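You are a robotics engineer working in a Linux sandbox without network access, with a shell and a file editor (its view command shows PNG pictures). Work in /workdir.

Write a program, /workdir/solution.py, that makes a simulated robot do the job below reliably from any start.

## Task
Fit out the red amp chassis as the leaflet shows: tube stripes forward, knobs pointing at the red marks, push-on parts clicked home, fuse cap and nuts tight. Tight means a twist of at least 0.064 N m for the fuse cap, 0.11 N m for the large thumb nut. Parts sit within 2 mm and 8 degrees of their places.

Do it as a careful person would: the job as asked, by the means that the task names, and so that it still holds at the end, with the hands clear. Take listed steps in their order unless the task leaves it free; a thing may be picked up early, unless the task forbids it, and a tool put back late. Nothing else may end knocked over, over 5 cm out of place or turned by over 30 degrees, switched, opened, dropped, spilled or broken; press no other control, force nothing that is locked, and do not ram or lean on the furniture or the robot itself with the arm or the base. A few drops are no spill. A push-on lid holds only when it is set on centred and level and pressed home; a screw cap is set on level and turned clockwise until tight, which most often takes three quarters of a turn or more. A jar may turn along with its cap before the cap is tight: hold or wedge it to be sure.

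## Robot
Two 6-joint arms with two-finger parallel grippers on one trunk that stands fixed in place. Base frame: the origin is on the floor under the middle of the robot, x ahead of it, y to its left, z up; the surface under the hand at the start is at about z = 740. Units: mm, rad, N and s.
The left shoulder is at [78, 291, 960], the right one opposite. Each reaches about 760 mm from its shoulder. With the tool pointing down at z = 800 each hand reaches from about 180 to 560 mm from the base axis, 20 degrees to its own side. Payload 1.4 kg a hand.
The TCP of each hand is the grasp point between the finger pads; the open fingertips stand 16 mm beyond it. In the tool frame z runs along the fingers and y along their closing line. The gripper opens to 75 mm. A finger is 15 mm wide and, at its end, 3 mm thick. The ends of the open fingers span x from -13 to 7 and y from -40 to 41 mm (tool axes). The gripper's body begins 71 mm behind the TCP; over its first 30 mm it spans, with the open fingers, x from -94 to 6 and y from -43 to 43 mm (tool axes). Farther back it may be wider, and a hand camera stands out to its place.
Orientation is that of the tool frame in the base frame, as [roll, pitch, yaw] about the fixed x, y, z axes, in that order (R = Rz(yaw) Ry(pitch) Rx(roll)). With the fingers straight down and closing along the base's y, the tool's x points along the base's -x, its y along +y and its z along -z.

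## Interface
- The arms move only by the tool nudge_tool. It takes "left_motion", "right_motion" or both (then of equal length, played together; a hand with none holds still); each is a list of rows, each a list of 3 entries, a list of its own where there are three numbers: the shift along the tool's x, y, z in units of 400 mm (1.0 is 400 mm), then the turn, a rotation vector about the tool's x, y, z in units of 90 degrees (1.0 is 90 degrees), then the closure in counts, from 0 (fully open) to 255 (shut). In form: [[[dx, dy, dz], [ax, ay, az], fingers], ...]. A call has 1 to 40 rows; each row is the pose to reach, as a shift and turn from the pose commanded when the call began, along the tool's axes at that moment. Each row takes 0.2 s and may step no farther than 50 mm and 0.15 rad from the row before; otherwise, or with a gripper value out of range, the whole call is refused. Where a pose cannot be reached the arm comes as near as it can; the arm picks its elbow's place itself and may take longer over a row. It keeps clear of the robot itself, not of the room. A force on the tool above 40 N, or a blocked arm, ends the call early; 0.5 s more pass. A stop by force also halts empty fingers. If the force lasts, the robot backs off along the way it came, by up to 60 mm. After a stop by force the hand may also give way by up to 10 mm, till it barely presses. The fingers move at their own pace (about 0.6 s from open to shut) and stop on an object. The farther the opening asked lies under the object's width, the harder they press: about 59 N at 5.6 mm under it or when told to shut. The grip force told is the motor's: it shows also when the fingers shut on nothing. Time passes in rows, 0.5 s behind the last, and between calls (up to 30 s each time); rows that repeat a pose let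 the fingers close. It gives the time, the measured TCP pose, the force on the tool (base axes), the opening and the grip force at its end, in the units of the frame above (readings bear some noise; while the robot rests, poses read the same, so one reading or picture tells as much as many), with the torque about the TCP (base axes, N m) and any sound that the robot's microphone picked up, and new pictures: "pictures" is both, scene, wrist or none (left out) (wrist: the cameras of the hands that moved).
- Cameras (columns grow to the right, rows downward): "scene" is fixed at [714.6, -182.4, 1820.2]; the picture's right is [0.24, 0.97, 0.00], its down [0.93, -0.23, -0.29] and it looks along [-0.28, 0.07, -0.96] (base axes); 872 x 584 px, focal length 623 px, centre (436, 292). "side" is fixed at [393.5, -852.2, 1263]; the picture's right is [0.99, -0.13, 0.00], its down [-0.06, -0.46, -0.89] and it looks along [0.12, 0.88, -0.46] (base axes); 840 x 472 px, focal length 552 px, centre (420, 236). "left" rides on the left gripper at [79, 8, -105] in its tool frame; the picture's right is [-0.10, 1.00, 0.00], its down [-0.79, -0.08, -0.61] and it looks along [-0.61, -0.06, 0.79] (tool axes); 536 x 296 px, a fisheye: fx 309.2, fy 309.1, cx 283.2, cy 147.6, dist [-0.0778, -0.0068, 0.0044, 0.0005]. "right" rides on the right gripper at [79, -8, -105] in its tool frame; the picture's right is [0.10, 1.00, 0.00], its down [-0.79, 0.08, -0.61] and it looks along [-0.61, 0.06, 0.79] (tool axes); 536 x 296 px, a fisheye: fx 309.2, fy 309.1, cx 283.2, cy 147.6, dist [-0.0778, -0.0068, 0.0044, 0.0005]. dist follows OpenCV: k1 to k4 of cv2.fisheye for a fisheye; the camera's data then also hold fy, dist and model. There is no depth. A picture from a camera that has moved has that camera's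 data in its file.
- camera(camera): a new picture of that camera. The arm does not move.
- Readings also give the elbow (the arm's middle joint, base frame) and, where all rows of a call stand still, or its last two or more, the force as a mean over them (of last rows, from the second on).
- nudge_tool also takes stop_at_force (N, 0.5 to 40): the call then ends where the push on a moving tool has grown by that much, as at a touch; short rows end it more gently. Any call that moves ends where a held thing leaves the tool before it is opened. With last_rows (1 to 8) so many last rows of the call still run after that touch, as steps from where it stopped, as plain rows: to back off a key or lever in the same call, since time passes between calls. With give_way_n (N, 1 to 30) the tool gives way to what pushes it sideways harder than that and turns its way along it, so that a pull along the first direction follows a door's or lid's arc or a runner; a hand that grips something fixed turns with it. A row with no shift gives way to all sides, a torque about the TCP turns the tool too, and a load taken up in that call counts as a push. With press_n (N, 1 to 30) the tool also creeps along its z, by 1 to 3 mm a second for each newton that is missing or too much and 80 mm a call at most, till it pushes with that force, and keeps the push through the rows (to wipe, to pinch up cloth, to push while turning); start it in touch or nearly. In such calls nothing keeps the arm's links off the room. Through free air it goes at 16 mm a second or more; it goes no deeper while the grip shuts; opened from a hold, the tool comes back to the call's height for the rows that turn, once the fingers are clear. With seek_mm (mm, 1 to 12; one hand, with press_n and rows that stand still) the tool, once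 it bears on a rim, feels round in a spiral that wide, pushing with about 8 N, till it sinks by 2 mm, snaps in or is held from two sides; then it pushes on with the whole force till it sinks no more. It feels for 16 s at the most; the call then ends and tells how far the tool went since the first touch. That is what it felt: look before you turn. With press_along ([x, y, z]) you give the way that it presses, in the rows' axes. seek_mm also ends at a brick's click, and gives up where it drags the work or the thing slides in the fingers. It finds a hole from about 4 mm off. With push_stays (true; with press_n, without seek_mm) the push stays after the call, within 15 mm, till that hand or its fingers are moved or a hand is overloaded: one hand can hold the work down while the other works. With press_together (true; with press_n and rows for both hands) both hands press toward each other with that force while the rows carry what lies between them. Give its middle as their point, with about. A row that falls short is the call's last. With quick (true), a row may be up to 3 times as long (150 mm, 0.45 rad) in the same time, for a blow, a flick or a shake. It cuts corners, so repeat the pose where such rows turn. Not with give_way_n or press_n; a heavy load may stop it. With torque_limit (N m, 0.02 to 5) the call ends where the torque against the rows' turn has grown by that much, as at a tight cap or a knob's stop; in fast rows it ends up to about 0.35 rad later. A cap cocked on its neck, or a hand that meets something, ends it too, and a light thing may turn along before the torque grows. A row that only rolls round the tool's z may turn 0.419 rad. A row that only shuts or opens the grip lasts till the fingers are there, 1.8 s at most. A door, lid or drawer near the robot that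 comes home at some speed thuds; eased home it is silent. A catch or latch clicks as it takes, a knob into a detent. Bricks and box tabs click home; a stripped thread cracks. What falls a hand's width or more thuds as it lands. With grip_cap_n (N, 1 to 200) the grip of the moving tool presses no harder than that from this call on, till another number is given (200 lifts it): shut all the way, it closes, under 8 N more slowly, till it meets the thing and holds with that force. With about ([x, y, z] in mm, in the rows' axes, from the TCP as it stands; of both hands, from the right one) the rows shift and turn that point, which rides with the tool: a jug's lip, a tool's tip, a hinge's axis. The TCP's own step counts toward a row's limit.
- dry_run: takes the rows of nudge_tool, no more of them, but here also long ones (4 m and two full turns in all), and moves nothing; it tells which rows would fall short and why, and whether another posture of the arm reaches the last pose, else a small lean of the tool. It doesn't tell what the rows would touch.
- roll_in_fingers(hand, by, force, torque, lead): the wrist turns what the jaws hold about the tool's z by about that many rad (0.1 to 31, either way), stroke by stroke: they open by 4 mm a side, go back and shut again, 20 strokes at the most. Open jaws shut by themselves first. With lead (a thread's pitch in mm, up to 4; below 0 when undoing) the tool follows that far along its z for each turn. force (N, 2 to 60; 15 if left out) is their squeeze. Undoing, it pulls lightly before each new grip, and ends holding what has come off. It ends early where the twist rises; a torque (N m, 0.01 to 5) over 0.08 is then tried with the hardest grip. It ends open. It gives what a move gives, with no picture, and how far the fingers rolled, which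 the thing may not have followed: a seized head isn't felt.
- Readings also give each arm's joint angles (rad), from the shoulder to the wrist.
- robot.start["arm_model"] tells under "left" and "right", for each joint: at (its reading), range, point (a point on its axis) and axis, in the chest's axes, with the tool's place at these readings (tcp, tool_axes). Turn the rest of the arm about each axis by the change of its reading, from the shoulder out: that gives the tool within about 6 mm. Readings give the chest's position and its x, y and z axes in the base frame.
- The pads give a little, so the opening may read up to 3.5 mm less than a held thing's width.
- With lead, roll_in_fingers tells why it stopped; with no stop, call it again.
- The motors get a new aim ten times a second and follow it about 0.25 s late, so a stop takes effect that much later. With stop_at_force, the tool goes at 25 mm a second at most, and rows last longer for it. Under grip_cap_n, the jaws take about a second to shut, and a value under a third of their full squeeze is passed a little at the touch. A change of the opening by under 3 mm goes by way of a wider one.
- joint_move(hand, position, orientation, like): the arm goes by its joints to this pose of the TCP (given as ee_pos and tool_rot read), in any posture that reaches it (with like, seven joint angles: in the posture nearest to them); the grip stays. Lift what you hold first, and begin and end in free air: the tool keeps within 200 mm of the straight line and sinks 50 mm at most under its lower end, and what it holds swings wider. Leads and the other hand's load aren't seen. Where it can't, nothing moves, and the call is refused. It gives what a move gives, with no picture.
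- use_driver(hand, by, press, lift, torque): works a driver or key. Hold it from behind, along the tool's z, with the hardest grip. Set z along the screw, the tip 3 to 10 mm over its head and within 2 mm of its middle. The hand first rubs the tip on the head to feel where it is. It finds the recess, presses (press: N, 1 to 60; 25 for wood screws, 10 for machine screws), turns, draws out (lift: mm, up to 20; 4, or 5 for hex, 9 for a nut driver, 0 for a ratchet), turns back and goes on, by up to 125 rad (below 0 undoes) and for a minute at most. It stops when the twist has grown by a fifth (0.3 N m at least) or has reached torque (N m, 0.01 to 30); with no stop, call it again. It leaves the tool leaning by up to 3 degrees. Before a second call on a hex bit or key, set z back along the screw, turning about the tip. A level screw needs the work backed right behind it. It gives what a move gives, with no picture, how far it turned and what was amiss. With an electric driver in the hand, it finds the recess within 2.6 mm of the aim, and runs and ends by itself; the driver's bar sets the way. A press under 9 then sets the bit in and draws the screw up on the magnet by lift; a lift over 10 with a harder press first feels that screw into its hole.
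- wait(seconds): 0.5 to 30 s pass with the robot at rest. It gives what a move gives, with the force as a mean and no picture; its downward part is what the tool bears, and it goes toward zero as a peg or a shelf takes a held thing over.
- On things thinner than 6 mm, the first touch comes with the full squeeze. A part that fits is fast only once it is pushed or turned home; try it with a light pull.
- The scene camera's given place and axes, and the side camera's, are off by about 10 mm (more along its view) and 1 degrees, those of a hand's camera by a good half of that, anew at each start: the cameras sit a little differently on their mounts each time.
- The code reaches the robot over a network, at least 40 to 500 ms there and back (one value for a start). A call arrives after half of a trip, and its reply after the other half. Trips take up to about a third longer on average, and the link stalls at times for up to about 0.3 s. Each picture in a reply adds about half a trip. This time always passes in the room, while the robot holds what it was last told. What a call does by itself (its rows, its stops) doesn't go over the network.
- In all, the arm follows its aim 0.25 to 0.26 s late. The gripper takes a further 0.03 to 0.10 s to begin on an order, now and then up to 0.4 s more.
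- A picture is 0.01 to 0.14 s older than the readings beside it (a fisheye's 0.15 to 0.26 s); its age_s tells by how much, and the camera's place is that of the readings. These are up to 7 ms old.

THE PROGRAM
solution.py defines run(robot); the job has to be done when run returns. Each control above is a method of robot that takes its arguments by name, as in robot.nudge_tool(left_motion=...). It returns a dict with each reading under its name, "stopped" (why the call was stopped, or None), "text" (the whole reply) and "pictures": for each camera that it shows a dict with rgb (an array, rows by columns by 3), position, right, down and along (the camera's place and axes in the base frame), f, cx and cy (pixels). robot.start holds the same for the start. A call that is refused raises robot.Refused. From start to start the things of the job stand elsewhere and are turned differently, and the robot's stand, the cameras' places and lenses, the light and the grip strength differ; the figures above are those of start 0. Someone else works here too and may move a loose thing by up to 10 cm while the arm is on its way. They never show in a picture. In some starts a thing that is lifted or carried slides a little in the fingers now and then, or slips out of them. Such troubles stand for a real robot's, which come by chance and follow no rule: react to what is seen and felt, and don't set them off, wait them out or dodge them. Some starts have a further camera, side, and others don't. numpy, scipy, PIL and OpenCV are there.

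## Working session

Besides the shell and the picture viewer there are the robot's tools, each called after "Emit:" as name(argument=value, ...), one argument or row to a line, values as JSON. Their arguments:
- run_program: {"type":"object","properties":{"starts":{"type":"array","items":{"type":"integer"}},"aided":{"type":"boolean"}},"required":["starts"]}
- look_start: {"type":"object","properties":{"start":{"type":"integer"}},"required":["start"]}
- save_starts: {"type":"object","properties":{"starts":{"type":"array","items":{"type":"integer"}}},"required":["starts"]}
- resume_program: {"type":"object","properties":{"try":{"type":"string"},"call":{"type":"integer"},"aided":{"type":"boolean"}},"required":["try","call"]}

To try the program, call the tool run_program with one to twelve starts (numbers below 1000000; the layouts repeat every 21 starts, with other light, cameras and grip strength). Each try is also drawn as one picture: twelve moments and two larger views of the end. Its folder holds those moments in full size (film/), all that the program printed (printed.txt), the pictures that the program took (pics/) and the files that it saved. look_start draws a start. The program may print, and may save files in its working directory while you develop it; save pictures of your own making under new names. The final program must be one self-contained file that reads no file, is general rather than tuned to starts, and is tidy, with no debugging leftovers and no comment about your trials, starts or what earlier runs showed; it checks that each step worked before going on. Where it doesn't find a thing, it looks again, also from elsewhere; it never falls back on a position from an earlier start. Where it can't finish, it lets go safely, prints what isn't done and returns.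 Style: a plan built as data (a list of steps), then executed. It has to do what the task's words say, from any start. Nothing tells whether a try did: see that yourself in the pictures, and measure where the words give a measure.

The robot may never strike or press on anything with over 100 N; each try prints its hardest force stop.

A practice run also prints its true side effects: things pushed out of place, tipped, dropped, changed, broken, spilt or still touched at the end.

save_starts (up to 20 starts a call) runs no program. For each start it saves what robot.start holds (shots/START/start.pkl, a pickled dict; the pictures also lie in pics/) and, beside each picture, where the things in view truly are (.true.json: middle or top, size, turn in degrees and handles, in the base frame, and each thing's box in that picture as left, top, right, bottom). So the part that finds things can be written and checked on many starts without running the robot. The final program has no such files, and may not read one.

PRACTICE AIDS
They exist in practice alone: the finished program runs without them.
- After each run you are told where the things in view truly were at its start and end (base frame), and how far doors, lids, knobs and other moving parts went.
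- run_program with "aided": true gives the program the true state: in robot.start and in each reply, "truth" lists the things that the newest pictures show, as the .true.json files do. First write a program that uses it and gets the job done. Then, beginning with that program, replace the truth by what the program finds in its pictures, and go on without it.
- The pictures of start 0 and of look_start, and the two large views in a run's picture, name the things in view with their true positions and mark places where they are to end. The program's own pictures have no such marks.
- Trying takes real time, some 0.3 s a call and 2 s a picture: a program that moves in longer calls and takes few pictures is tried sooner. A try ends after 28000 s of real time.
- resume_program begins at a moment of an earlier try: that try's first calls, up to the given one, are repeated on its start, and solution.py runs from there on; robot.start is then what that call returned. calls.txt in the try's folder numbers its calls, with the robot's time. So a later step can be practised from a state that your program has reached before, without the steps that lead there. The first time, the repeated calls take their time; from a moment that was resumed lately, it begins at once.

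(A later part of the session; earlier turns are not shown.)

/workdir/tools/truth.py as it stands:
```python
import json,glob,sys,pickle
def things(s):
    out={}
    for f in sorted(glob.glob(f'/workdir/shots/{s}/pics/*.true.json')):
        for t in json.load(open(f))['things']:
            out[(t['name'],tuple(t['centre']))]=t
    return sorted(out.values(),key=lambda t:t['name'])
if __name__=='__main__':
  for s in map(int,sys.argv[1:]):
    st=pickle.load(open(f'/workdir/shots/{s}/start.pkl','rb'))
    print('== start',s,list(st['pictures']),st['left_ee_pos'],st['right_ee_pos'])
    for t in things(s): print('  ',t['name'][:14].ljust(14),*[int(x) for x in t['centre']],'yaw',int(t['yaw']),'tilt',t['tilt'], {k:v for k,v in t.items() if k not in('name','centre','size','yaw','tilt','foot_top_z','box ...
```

```bash
cd /workdir && grep -h "torque grew" runs/016_start13[01]/moves.txt | cut -c100-600 | head -3; grep -h -o "stopped in.*" runs/01[56]*/moves.txt | sed 's/[0-9]\+/N/g' | sort | uniq -c | sort -rn | cut -c1-330 | head; grep -h -o "\['heard[^]]*\]" runs/01[56]*/moves.txt | sort | uniq -c; cat src/p4*.py
```

```text
en18.1 grip16  stopped in row 12 (right hand): the torque grew by the amount asked; the commanded pose is now the measured one
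      5 stopped in row N (right hand): the torque grew by the amount asked; the commanded pose is now the measured one
      5 stopped in row N (right hand): the held thing left the tool; the commanded pose is now the measured one
      3 stopped in row N (left hand): the held thing left the tool; the commanded pose is now the measured one
      1 stopped in row N (right hand): the force on the tool passed its limit at N N (the readings are from after the stop); the commanded pose is now the measured one
      5 ['heard: pop']
      2 ['heard: pop, snap']
     25 ['heard: snap']
# ---------------------------------------------------------------- the world and its free room

PAD = np.array([(6, 16), (-7, 16), (-38, -28), (-75, -47), (-94, -53), (-94, -71), (6, -71)], np.float32)
CAMERA = {hand: framed([[-.0975 * side, -.787, -.6092], [.9952, -.0771 * side, -.0597 * side], [0, -.6121, .7908]],
                       (79.2, 7.74 * side, -105.2)) for hand, side in SIDE.items()}


def finger_thickness(z):
    return np.interp(z, (-49.4, -11, 16), (23.5, 7.7, 2.9))


def hand_balls(inner, outer):
    """Balls (x, y, z, radius) round a hand whose fingers move between two openings; the radii hold a margin."""
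    rim = []
    for start, end in zip(PAD, np.roll(PAD, -1, 0)):
        step = 6 if min(start[1], end[1]) > -30 else 13
        rim += list(np.linspace(start, end, int(length(end - start) / step) + 1, endpoint=False))
    rim += [(6, 10), (6, 4), (6, -8), (-5, 0), (-15, -15), (-10, -32), (-25, -45), (-50, -55)]
    balls = [(x, side * y, z, .6 + (16 - z) / 30) for x, z in rim for side in (1, -1)
             for y in (inner / 2, outer / 2 + finger_thickness(z))]
    balls += [(x, y, -86, 20) for x in np.linspace(-80, -8, 4) for y in np.linspace(-30, 30, 3)]
    balls += [(x, 0, -114, 12) for x in (10, 30, 50)]
    return np.array(balls + [(83, 0, -108, 25), (-44, 0, -120, 36), (-44, 0, -175, 60)])


def part_balls(kind, held):
    """Balls that fill a part held at a pose in the tool's frame."""
    balls = []
    for x, y, z, half_x, half_y, radius, half_z in kind.solids:
        size = min(half_x + radius, half_y + radius, max(half_z, 4))
        spans = [max(half - size, 0) for half in (half_x + radius, half_y + radius, half_z)]
        steps = [np.linspace(-span, span, int(np.ceil(span / max(size, 6))) + 1) for span in spans]
        balls += [(*centre, size) for centre in carry(held, grid(*steps) + (x, y, z))]
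    return np.array(balls)


class Solids:
    """The solids of some bodies, to measure distances to."""

    def __init__(self, bodies):
        tables = [np.reshape(body.shape.solids, (-1, 7)) for body in bodies]
        self.frames = np.concatenate([shift(*-table[:, :3].T) @ inverse(body.pose)
                                      for body, table in zip(bodies, tables)]).astype(np.float32)
        self.sizes = np.concatenate(tables)[:, 3:].astype(np.float32)

    def gaps(self, points, which):
        """The distances of points (n x 3, or such a set for each) from some of the solids."""
        frames, (half_x, half_y, radius, half_z) = self.frames[which], self.sizes[which].T[..., None]
        x, y, z = np.moveaxis(np.abs(frames[:, :3, :3] @ np.swapaxes(np.float32(points), -1, -2) + frames[:, :3, 3:]), 1, 0)
        x, y, z = x - half_x, y - half_y, z - half_z
        flat = np.sqrt(np.maximum(x, 0) ** 2 + np.maximum(y, 0) ** 2) + np.minimum(np.maximum(x, y), 0) - radius
        return np.sqrt(np.maximum(flat, 0) ** 2 + np.maximum(z, 0) ** 2) + np.minimum(np.maximum(flat, z), 0)

    def distance(self, points):
        return self.gaps(points, slice(None)).min(0)

    def block(self, points, eye):
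        """Which points have a solid between them and the eye."""
        starts = carry(self.frames, points + 3 * unit(eye - points))
        ways = carry(self.frames, [eye]) - starts + 1e-6
        halves = np.c_[self.sizes[:, :2] + self.sizes[:, 2:3], self.sizes[:, 3]][:, None] - .7
        enter = np.maximum(((-starts - np.sign(ways) * halves) / ways).max(-1), 0)
        leave = np.minimum(((-starts + np.sign(ways) * halves) / ways).min(-1), 1)
        solid, point = np.nonzero(enter < leave)
        start, way = starts[solid, point, :2], ways[solid, point, :2]
        nearest = np.clip(-(start * way).sum(-1) / (way * way).sum(-1), enter[solid, point], leave[solid, point])
        radius = self.sizes[solid, 2]
        blocked = np.zeros(len(points), bool)
        blocked[point[(radius == 0) | (length(start + nearest[:, None] * way) < radius - .7)]] = True
        return blocked

    def clearance(self, poses, balls, enough=25):
        """For each pose, the least gap between the balls and the solids, up to enough."""
        least = np.full(len(poses), enough, np.float32)
        cells = np.unique(np.floor(balls[:, :3] / 45), axis=0, return_inverse=True)[1].ravel()
        groups = sorted((np.float32(balls[cells == cell]) for cell in range(cells.max() + 1)), key=len)
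        for batch in np.array_split(np.arange(len(poses)), len(poses) // 600 + 1):
            for group in groups:
                batch = batch[least[batch] > -10]
                if not len(batch):
                    break
                middle, frames = group[:, :3].mean(0), np.float32(poses[batch])
                extent = (length(group[:, :3] - middle) + group[:, 3]).max()
                centres = carry(frames, [middle])[:, 0]
                hub = centres.mean(0)
                about_here = np.flatnonzero(self.gaps([hub], slice(None))[:, 0] < length(centres - hub).max() + extent + enough)
                solid, pose = np.nonzero(self.gaps(centres, about_here) < extent + least[batch])
                gaps = self.gaps(np.float32(carry(frames, group[:, :3]))[pose], about_here[solid]) - group[:, 3]
                np.minimum.at(least, batch[pose], gaps.min(1))
        return least


@dataclass(eq=False)
class Part(Body):
    score: float = 0
    fitted: bool = False
    missed: list = field(default_factory=list)      # the poses of the tool at which a grasp failed
    odds: np.ndarray = None                         # for each variant of its pose, as logarithms; the first is the best

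    def __post_init__(self):
        self.odds = np.zeros(len(self.shape.variants))
        self.odds[0] = 3 * (self.shape.hole and self.pose[Z, Z] > .99)

    @property
    def chances(self):
        chances = np.exp(self.odds - self.odds.max())
        return chances / chances.sum()

    def within(self, degrees):
        """The chance that its stripe or its closed end is this near to where it is thought to be."""
        return self.chances[self.shape.variants[:, X, X] > np.cos(degrees * DEG)].sum()

    @property
    def known(self):
        return self.within(22) > .85

    def weigh(self, evidence):
        """Add to the odds and take on the best variant."""
        self.odds = self.odds + evidence
        best = sum(gaussian_filter(self.chances, width, mode="wrap") for width in (.8, 12)).argmax()
        self.pose, self.odds = self.pose @ self.shape.variants[best], np.roll(self.odds, -best)

    def doubt(self, degrees):
        """Allow for its having rolled a little."""
        chances = gaussian_filter(self.chances, degrees / 3, mode="wrap") if self.shape.stripe else self.chances
        self.odds = np.log(chances + .01 / len(chances))

    def succeed(self, former):
        """Take over what was known of the same part, unless it has moved."""
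        poses = self.pose @ self.shape.variants
        nearest = poses[(poses[:, :3, :3] * former.pose[:3, :3]).sum((1, 2)).argmax()]
        if length(self.middle - former.middle) < 12 and nearest[:3, Z] @ former.pose[:3, Z] > .9:
            self.pose, self.odds, self.missed = nearest, former.odds, former.missed

    @property
    def middle(self):
        return carry(self.pose, [self.shape.middle])[0]

    def shunned(self, grasps):
        """An extra cost for grasps like those that failed."""
        poses = self.pose @ grasps
        return sum(8 * np.exp(-length((poses - pose)[..., :3, :] @ (30, 30, 30, 1)) / 15) for pose in self.missed)


class World:
    """What is known of the bench."""

    def __init__(self):
        self.base = np.eye(4)
        self.board = Body(board_shape(), np.eye(4), spread(1e-3, 1e-2))
        self.chassis = Body(chassis_shape(), np.eye(4), spread((1e-3, 1e-3, 5), (30, 30, 1e-2)))
        trunk = [box(-80, 166, -432, 432, 800, 863)] + [post(*place[:2], 62, 860, 1200) for place in SHOULDER.values()]
        self.trunk = Body(Fixture(np.zeros((0, 13)), trunk), np.eye(4), np.eye(6))
        floor = [box(-210, 110, -360, 360, TABLE - 20, BOARD), box(TABLE_EDGE, 500, -800, 800, TABLE - 40, TABLE)]
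        self.floor = Body(Fixture(np.zeros((0, 13)), floor), np.eye(4), np.eye(6))
        self.easel = Body(easel_shape(), shift(150), spread((1e-3, 1e-3, 2), (8, 8, 1e-2)))
        self.others = [Body(self.easel.shape, shift(150, y), None) for y in (-130, 130)]
        self.parts = []

    def solids(self, but=()):
        bodies = [self.floor, self.board, self.chassis, self.trunk, *self.others, *self.parts]
        return Solids([body for body in bodies if body not in but])

    def hidden(self, points, eye, body):
        """Which points of a body have something else between them and the eye."""
        unseen = [self.trunk, *self.others] + [body] * isinstance(body, Part)
        return self.solids(but=unseen).block(points, eye)


def on_board(points):
    return (np.abs(points[..., X] + 50) < 160) & (np.abs(points[..., Y]) < 360)


def floor_under(points):
    return np.where(on_board(points), BOARD, TABLE)


def upright(pose):
    return pose[..., Z, Z] > np.cos(4 * DEG)


def in_holder(kind, poses):
    places, reach, _ = kind.holders
    return upright(poses) & (length(poses[..., None, :2, 3] - places).min(-1) < reach)


def put_down(kind, poses):
    """The poses, raised or lowered till the part touches the board, the table or its holder."""
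    hull = carry(poses, kind.hull)
    return shift(z=(floor_under(hull) - hull[..., Z]).max(-1) + kind.holders[2] * in_holder(kind, poses)) @ poses


def tilt_of(pose):
    return np.arccos(np.clip(pose[..., Z, Z], -1, 1))


def levelled(kind, pose):
    """A round part that lies nearly as it would on a flat floor, and has one under it, is taken to lie just so."""
    off = kind.tilts[:2][-1] * DEG - tilt_of(pose)
    if kind.block or abs(off) > 7 * DEG:
        return pose
    swing = twist(np.r_[off * unit(np.cross((0, 0, 1), pose[:3, Z])), 0, 0, 0])
    flat = put_down(kind, about(shift(*carry(pose, [kind.middle])[0]), swing) @ pose)
    belly = carry(flat, kind.hull[length(kind.hull[:, :2]) > .8 * kind.radius])
    return flat if np.ptp(floor_under(belly)) == 0 else pose
```

```bash
cd /workdir && cp -r src dev/src_016 && grep -n "class Trouble" -B2 -A12 src/p1*.py && sed -n 1,200p src/p1*.py | sed -n 95,182p && cat dev/x13.py | head -70 && cat dev/mock.py | head -80
```

```text
19-
20-
21:class Trouble(Exception):
22-    """A step did not work and may be tried again."""
23-
24-
25-class Lost(Exception):
26-    """The job cannot go on."""
27-
28-
29-class Blocked(Trouble):
30-    """There is no clear way for the arm."""
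31-
32-
33-# ---------------------------------------------------------------- poses and kinematics
    return np.linalg.norm(vectors, axis=-1)


def unit(vectors):
    return vectors / (length(vectors)[..., None] + 1e-12)


def wrapped(angle):
    return (angle + np.pi) % (2 * np.pi) - np.pi


def heading(pose, axis=X):
    return np.arctan2(pose[..., 1, axis], pose[..., 0, axis])


def spread(turn_xyz, shift_xyz):
    """A pose covariance from deviations in degrees and in mm."""
    return np.diag(np.r_[np.broadcast_to(turn_xyz, 3) * DEG, np.broadcast_to(shift_xyz, 3)] ** 2)


def recast(cov, frame):
    """A pose covariance given in some frame, in the axes in which that frame's pose is given."""
    lever = np.eye(6)
    lever[3:, :3] = np.cross(np.eye(3), frame[:3, 3])
    change = lever @ np.kron(np.eye(2), frame[:3, :3])
    return change @ cov @ change.T


SIDE = {"left": 1, "right": -1}
SHOULDER = {hand: np.array([60., 300 * side, 960]) for hand, side in SIDE.items()}
LINKS = [(Z, (0, 0, 0)), (Y, (20, 0, 0)), (Y, (0, 0, 264)), (Y, (-60, 0, 245)), (X, (0, 0, 73.8)), (Z, (0, 0, 0))]
FLANGE = np.array([44, 0, 166.6])
LOWEST = np.array([-2.5, -1.5, 0.04, -1.535, -1.535, -2.059])
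HIGHEST = np.array([2.5, 2.05, 3.0, 1.535, 1.535, 2.059])
STRAIGHT_ELBOW = np.arctan2(60, 245)
STIFFNESS = np.array([80, 80, 80, 10, 10, 10]) * 1000.
GIVE = np.array([0, .09, .1, .38, .79, 0]) * DEG / 100
DOWN = np.diag([-1., 1, -1, 1])


def joint_frames(q):
    frames, pose = [], np.eye(4)
    for k, (axis, place) in enumerate(LINKS):
        pose = pose @ shift(*place) @ turn(axis, q[..., k])
        frames.append(pose)
    return frames


def forward(q):
    """The tool's pose(s) from the shoulder."""
    return joint_frames(np.asarray(q, float))[-1] @ shift(*FLANGE)


def backward(pose):
    """The joint angles for tool pose(s) from the shoulder; out of reach, the elbow is straight."""
    wrist = pose[..., :3, 3] - pose[..., :3, :3] @ FLANGE
    swing = np.arctan2(wrist[..., 1], wrist[..., 0])
    axes = turn(Z, -swing) @ pose
    pitch = np.arctan2(axes[..., 0, 2], axes[..., 2, 2]) % (2 * np.pi)
    out = np.hypot(wrist[..., 0], wrist[..., 1]) - 20 - 73.8 * np.sin(pitch)
    up = wrist[..., 2] - 73.8 * np.cos(pitch)
    forearm = np.hypot(245, 60)
    bend = np.arccos(np.clip((out ** 2 + up ** 2 - 264 ** 2 - forearm ** 2) / (2 * 264 * forearm), -1, 1))
    lean = np.arctan2(out, up) - np.arctan2(forearm * np.sin(bend), 264 + forearm * np.cos(bend))
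    elbow = bend + STRAIGHT_ELBOW
    return np.stack([swing, lean, elbow, pitch - lean - elbow, np.arcsin(np.clip(-axes[..., 1, 2], -1, 1)),
                     np.arctan2(axes[..., 1, 0], axes[..., 1, 1])], -1)


def leeway(q):
    """How far the joints are from their limits and the elbow from being straight."""
    return np.minimum(np.minimum(q - LOWEST, HIGHEST - q).min(-1), (q[..., 2] - STRAIGHT_ELBOW - .1) / 3)


def joint_torques(q, point, force):
    """The joint torques that press with a force at a point, both from the shoulder."""
    return np.stack([(np.cross(point - frame[..., :3, 3], force) * frame[..., :3, axis]).sum(-1)
                     for frame, (axis, _) in zip(joint_frames(q), LINKS)], -1)


def sag(q):
    """How far the hand's weight bends each joint beyond its reading."""
    return GIVE * joint_torques(q, carry(joint_frames(q)[-1], [(0, 0, 70)])[..., 0, :], (0, 0, -1))


def pointing(place, yaw, pitch):
    """The tool pose(s) at a place, with the fingers swung forward from straight down."""
    return shift(*place) @ turn(Z, yaw) @ turn(Y, -np.asarray(pitch)) @ DOWN
# screw experiments
def screw(self, arm, step, target):
    kind, grasp, height = step.kind, inverse(arm.held), self.height(arm, step)
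    angles = np.arange(-40, 41) * 5 * DEG
    costs = self.planner.pose_costs(arm, target @ turn(Z, angles) @ grasp, arm.width, arm.part, 8)
    free = costs < costs[37:41].min() + 4
    first = angles[40 + np.cumprod(free[41:]).sum()]
    last = angles[40 - max(np.cumprod(free[39::-1]).sum(), 4)]
    first = min(first, last + 170 * DEG); last = max(last, first - 170 * DEG)
    note('span %.0f %.0f'%(first/DEG,last/DEG))
    def at(angle,up=0): return shift(z=height+up) @ target @ turn(Z, angle) @ grasp
    def sweep(start, end, step=.125): return arm.solve(at(np.linspace(start, end, int(abs(end - start) / step) + 2)))
    def safe(f,*a,**k):
        try: f(*a,**k); return False
        except Trouble as t: note('stopped',str(t)[:80]); return True
    def pull(angle):
        safe(arm.send,[arm.solve(at(angle))]*2); z0=arm.pose()[Z,3]
        safe(arm.send,[arm.solve(at(angle,u)) for u in (3,6,9,9)]); rise=arm.pose()[Z,3]-z0
        note('PULL at %.0f rise %.1f'%(angle/DEG,rise),'F',arm.reading[arm.hand+'_ft_force'],'open %.1f'%arm.opening); return rise
    def light(angle):
        safe(arm.send,[arm.solve(at(angle,1.5))]*2); note('light play %.1f'%self.play(arm))
    arm.shut(25); light(0)
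    for a in (0,25,60,110,170):
        a=max(-a*DEG,last)
        if a: rows=sweep(0,a); safe(arm.press,[*rows,rows[-1]],target[:3,3],3); self.height(arm,step)
        if pull(a)<4.5: break
        if a: arm.send(arm.solve(at(np.linspace(a,0,25),10)))
        self.insert(arm,step,target,4)
    safe(arm.send,[arm.solve(at(a,u)) for u in (6,3,0)]); light(a)
    angle=a; T=[]; limit=startno()%2
    for n in range(30):
        arm.shut(18); rows=sweep(angle,last)
        root=inverse(arm.local@arm.root()); rows=np.array([*rows,rows[-1]])
        push=joint_torques(rows,carry(root,[target[:3,3]])[0],root[:3,:3]@(0,0,-3))/STIFFNESS
        stopped=safe(arm.send,rows,push,**(dict(torque_limit=step.twist*.7) if limit else {}))
        T.append(arm.reading[arm.hand+'_wrist_torque'][Z]); reached=heading(inverse(target)@arm.pose()@arm.held)
        note('STROKE',n,'T %.3f'%T[-1],'reached %.0f'%(reached/DEG),'z %.1f'%arm.pose()[Z,3],'open %.1f'%arm.opening)
        if n==1: pull(reached); safe(arm.send,[arm.solve(at(reached,u)) for u in (6,3,0)])
        height=max(height-.8*(angle-reached)/(2*np.pi),0); angle=first
        arm.open_to(arm.width+8)
        safe(arm.send,np.vstack([sweep(reached,first),sweep(first,first)[0]+SHAKE_DECAY[3:,None]*SHAKE]))
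        if n>3 and (min(T[-2:])-np.median(T[:4])>.45*step.twist or (limit and stopped and T[-1]-np.median(T[:4])>.3*step.twist)): break
    mid=np.clip(0,last+25*DEG,first); safe(arm.send,sweep(first,mid))
    for f in (0,10,15,20,25,30,40,50,60):
        if f: arm.shut(f)
        out=[]
        for a,b in ((0,10),(10,20)):
            rows=sweep(mid-a*DEG,mid-b*DEG,.04); safe(arm.send,[*rows,rows[-1],rows[-1]]); out.append(arm.reading[arm.hand+'_wrist_torque'][Z])
        note('SQUEEZE',f,'T',out,'lag %.1f'%((heading(inverse(target)@arm.pose()@arm.held)-mid)/DEG+20),'open %.1f grip %.0f'%(arm.opening,arm.reading[arm.hand+'_finger_force']))
        arm.open_to(arm.width+8); safe(arm.send,np.vstack([sweep(mid-20*DEG,mid),sweep(mid,mid)[0]+SHAKE_DECAY[3:,None]*SHAKE]))
    arm.shut(15); pull(mid); safe(arm.send,[arm.solve(at(mid,u)) for u in (6,3,0)])
    self.release(arm)
for s_ in PLAN:
    if s_.twist: s_.fasten=screw
CAP_S=1150
"""kinematics-only stand-in with faked perception results, to catch Python errors: python3 mock.py START [steps]"""
import sys,os,pickle,copy; sys.path.insert(0,'/workdir/tools')
from truth import things
n=int(sys.argv[1]); os.makedirs(f'/tmp/m_start{n}',exist_ok=True); os.chdir(f'/tmp/m_start{n}')
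exec(compile(open('/workdir/solution.py').read(),'/workdir/solution.py','exec'))
class Robot:
    class Refused(Exception): pass
    def __init__(s,n):
        s.start=pickle.load(open(f'/workdir/shots/{n%21}/start.pkl','rb')); s.start['truth']=things(n%21); s.r={k:v for k,v in s.start.items() if k!='pictures'}; s.r['stopped']=None; s.r['text']='heard: snap'
        s.M={h:framed(Rotation.from_euler('xyz',s.r[h+'_tool_rot']).as_matrix(),s.r[h+'_ee_pos']) for h in SIDE}; s.n=0; s.seen=set(); s.k=0
    def nudge_tool(s,**k):
        for h in SIDE:
            rows=k.get(h+'_motion')
            if not rows: continue
            assert 1<=len(rows)<=40; P=np.eye(4)
            for d,a,g in rows:
                E=twist(np.r_[np.array(a)*np.pi/2,np.array(d)*400]); F=untwist(inverse(P)@E); P=E
                assert length(F[3:])<=50 and length(F[:3])<=.15 and 0<=g<=255 and type(g) is int,'row'
            s.M[h]=s.M[h]@E; s.r[h+'_ee_pos']=s.M[h][:3,3].round(1).tolist(); s.r[h+'_tool_rot']=Rotation.from_matrix(s.M[h][:3,:3]).as_euler('xyz').tolist(); s.r[h+'_opening']=75*(1-g/255) if g<255 else GRIPPED[0]; s.r['time_s']+=.7+.2*len(rows)
            s.k=s.k+1 if 'screw' in stack() else 0; s.r[h+'_wrist_torque']=[0,0,.3*(s.k>30)]; s.r['text']='heard: snap'*('push_home' in stack())
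            if leeway(backward(shift(*-SHOULDER[h])@s.M[h]))<-.02: _print('MOCK unreachable',h,s.M[h][:3,3].round(),stack())
        return dict(s.r)
    def wait(s,**k): return dict(s.r)
    joint_move=roll_in_fingers=wait
    def camera(s,camera):
        p=dict(s.start['pictures'][camera])
        if camera in SIDE:
            C=s.M[camera]@CAMERA[camera]; p.update(position=C[:3,3],right=C[:3,0],down=C[:3,1],along=C[:3,2])
            if s.r[camera+'_opening']<70 or camera in s.seen: p['rgb']=(p['rgb']*0+100+np.random.randint(0,3,p['rgb'].shape)).astype(np.uint8)
            s.seen.add(camera); s.r['time_s']+=1.2
        return dict(pictures={camera:p},truth=s.start['truth'],text='',stopped=None)
GRIPPED=[0]
_fp,_bn,_rf,_cal,_pick,_play,_height=find_parts,best_near,refine,Lookout.calibrate,Fitter.pick,Fitter.play,Fitter.height
def find_parts(scans,wanted,tiles,guesses,leaning):
    if len(tiles)<50: _fp(scans,wanted,tiles,guesses,leaning); return [Part(g.shape,g.pose,None,50) for g in guesses]
    out=[Part(kind_of(t['name']),put_down(kind_of(t['name']),tpose(t,ROBOT.c)),None,50) for t in ROBOT.truth if kind_of(t['name'])]
    for k,xy in (NUT,(-170,-330)),(FUSE,FUSE_STAND):
        if sum(p.shape is k for p in out)<wanted.count(k): out.append(Part(k,put_down(k,shift(*xy)),None,50))
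    return out
def best_near(scans,kind,pose,cov): _bn(scans,kind,pose,cov); return pose,50
def refine(part,pics,world,cov):
    pose=part.pose; _rf(part,pics,world,cov); part.pose=pose; part.odds=part.odds*0; part.odds[0]=20
def calibrate(s,arm):
    try: return _cal(s,arm)
    except Lost: arm.sightings=[0]*3; arm.learn=lambda p:None; arm.errors_cov*=1e-3; return [s.look(arm)]*2
def pick(s,part,move,lift): GRIPPED[0]=move.width-1; return _pick(s,part,move,lift)
Lookout.calibrate,Fitter.pick,Fitter.play=calibrate,pick,lambda *a:_play(*a)*0
if len(sys.argv)>2: SUBSETS[n]=eval(sys.argv[2])
run(Robot(n))
```

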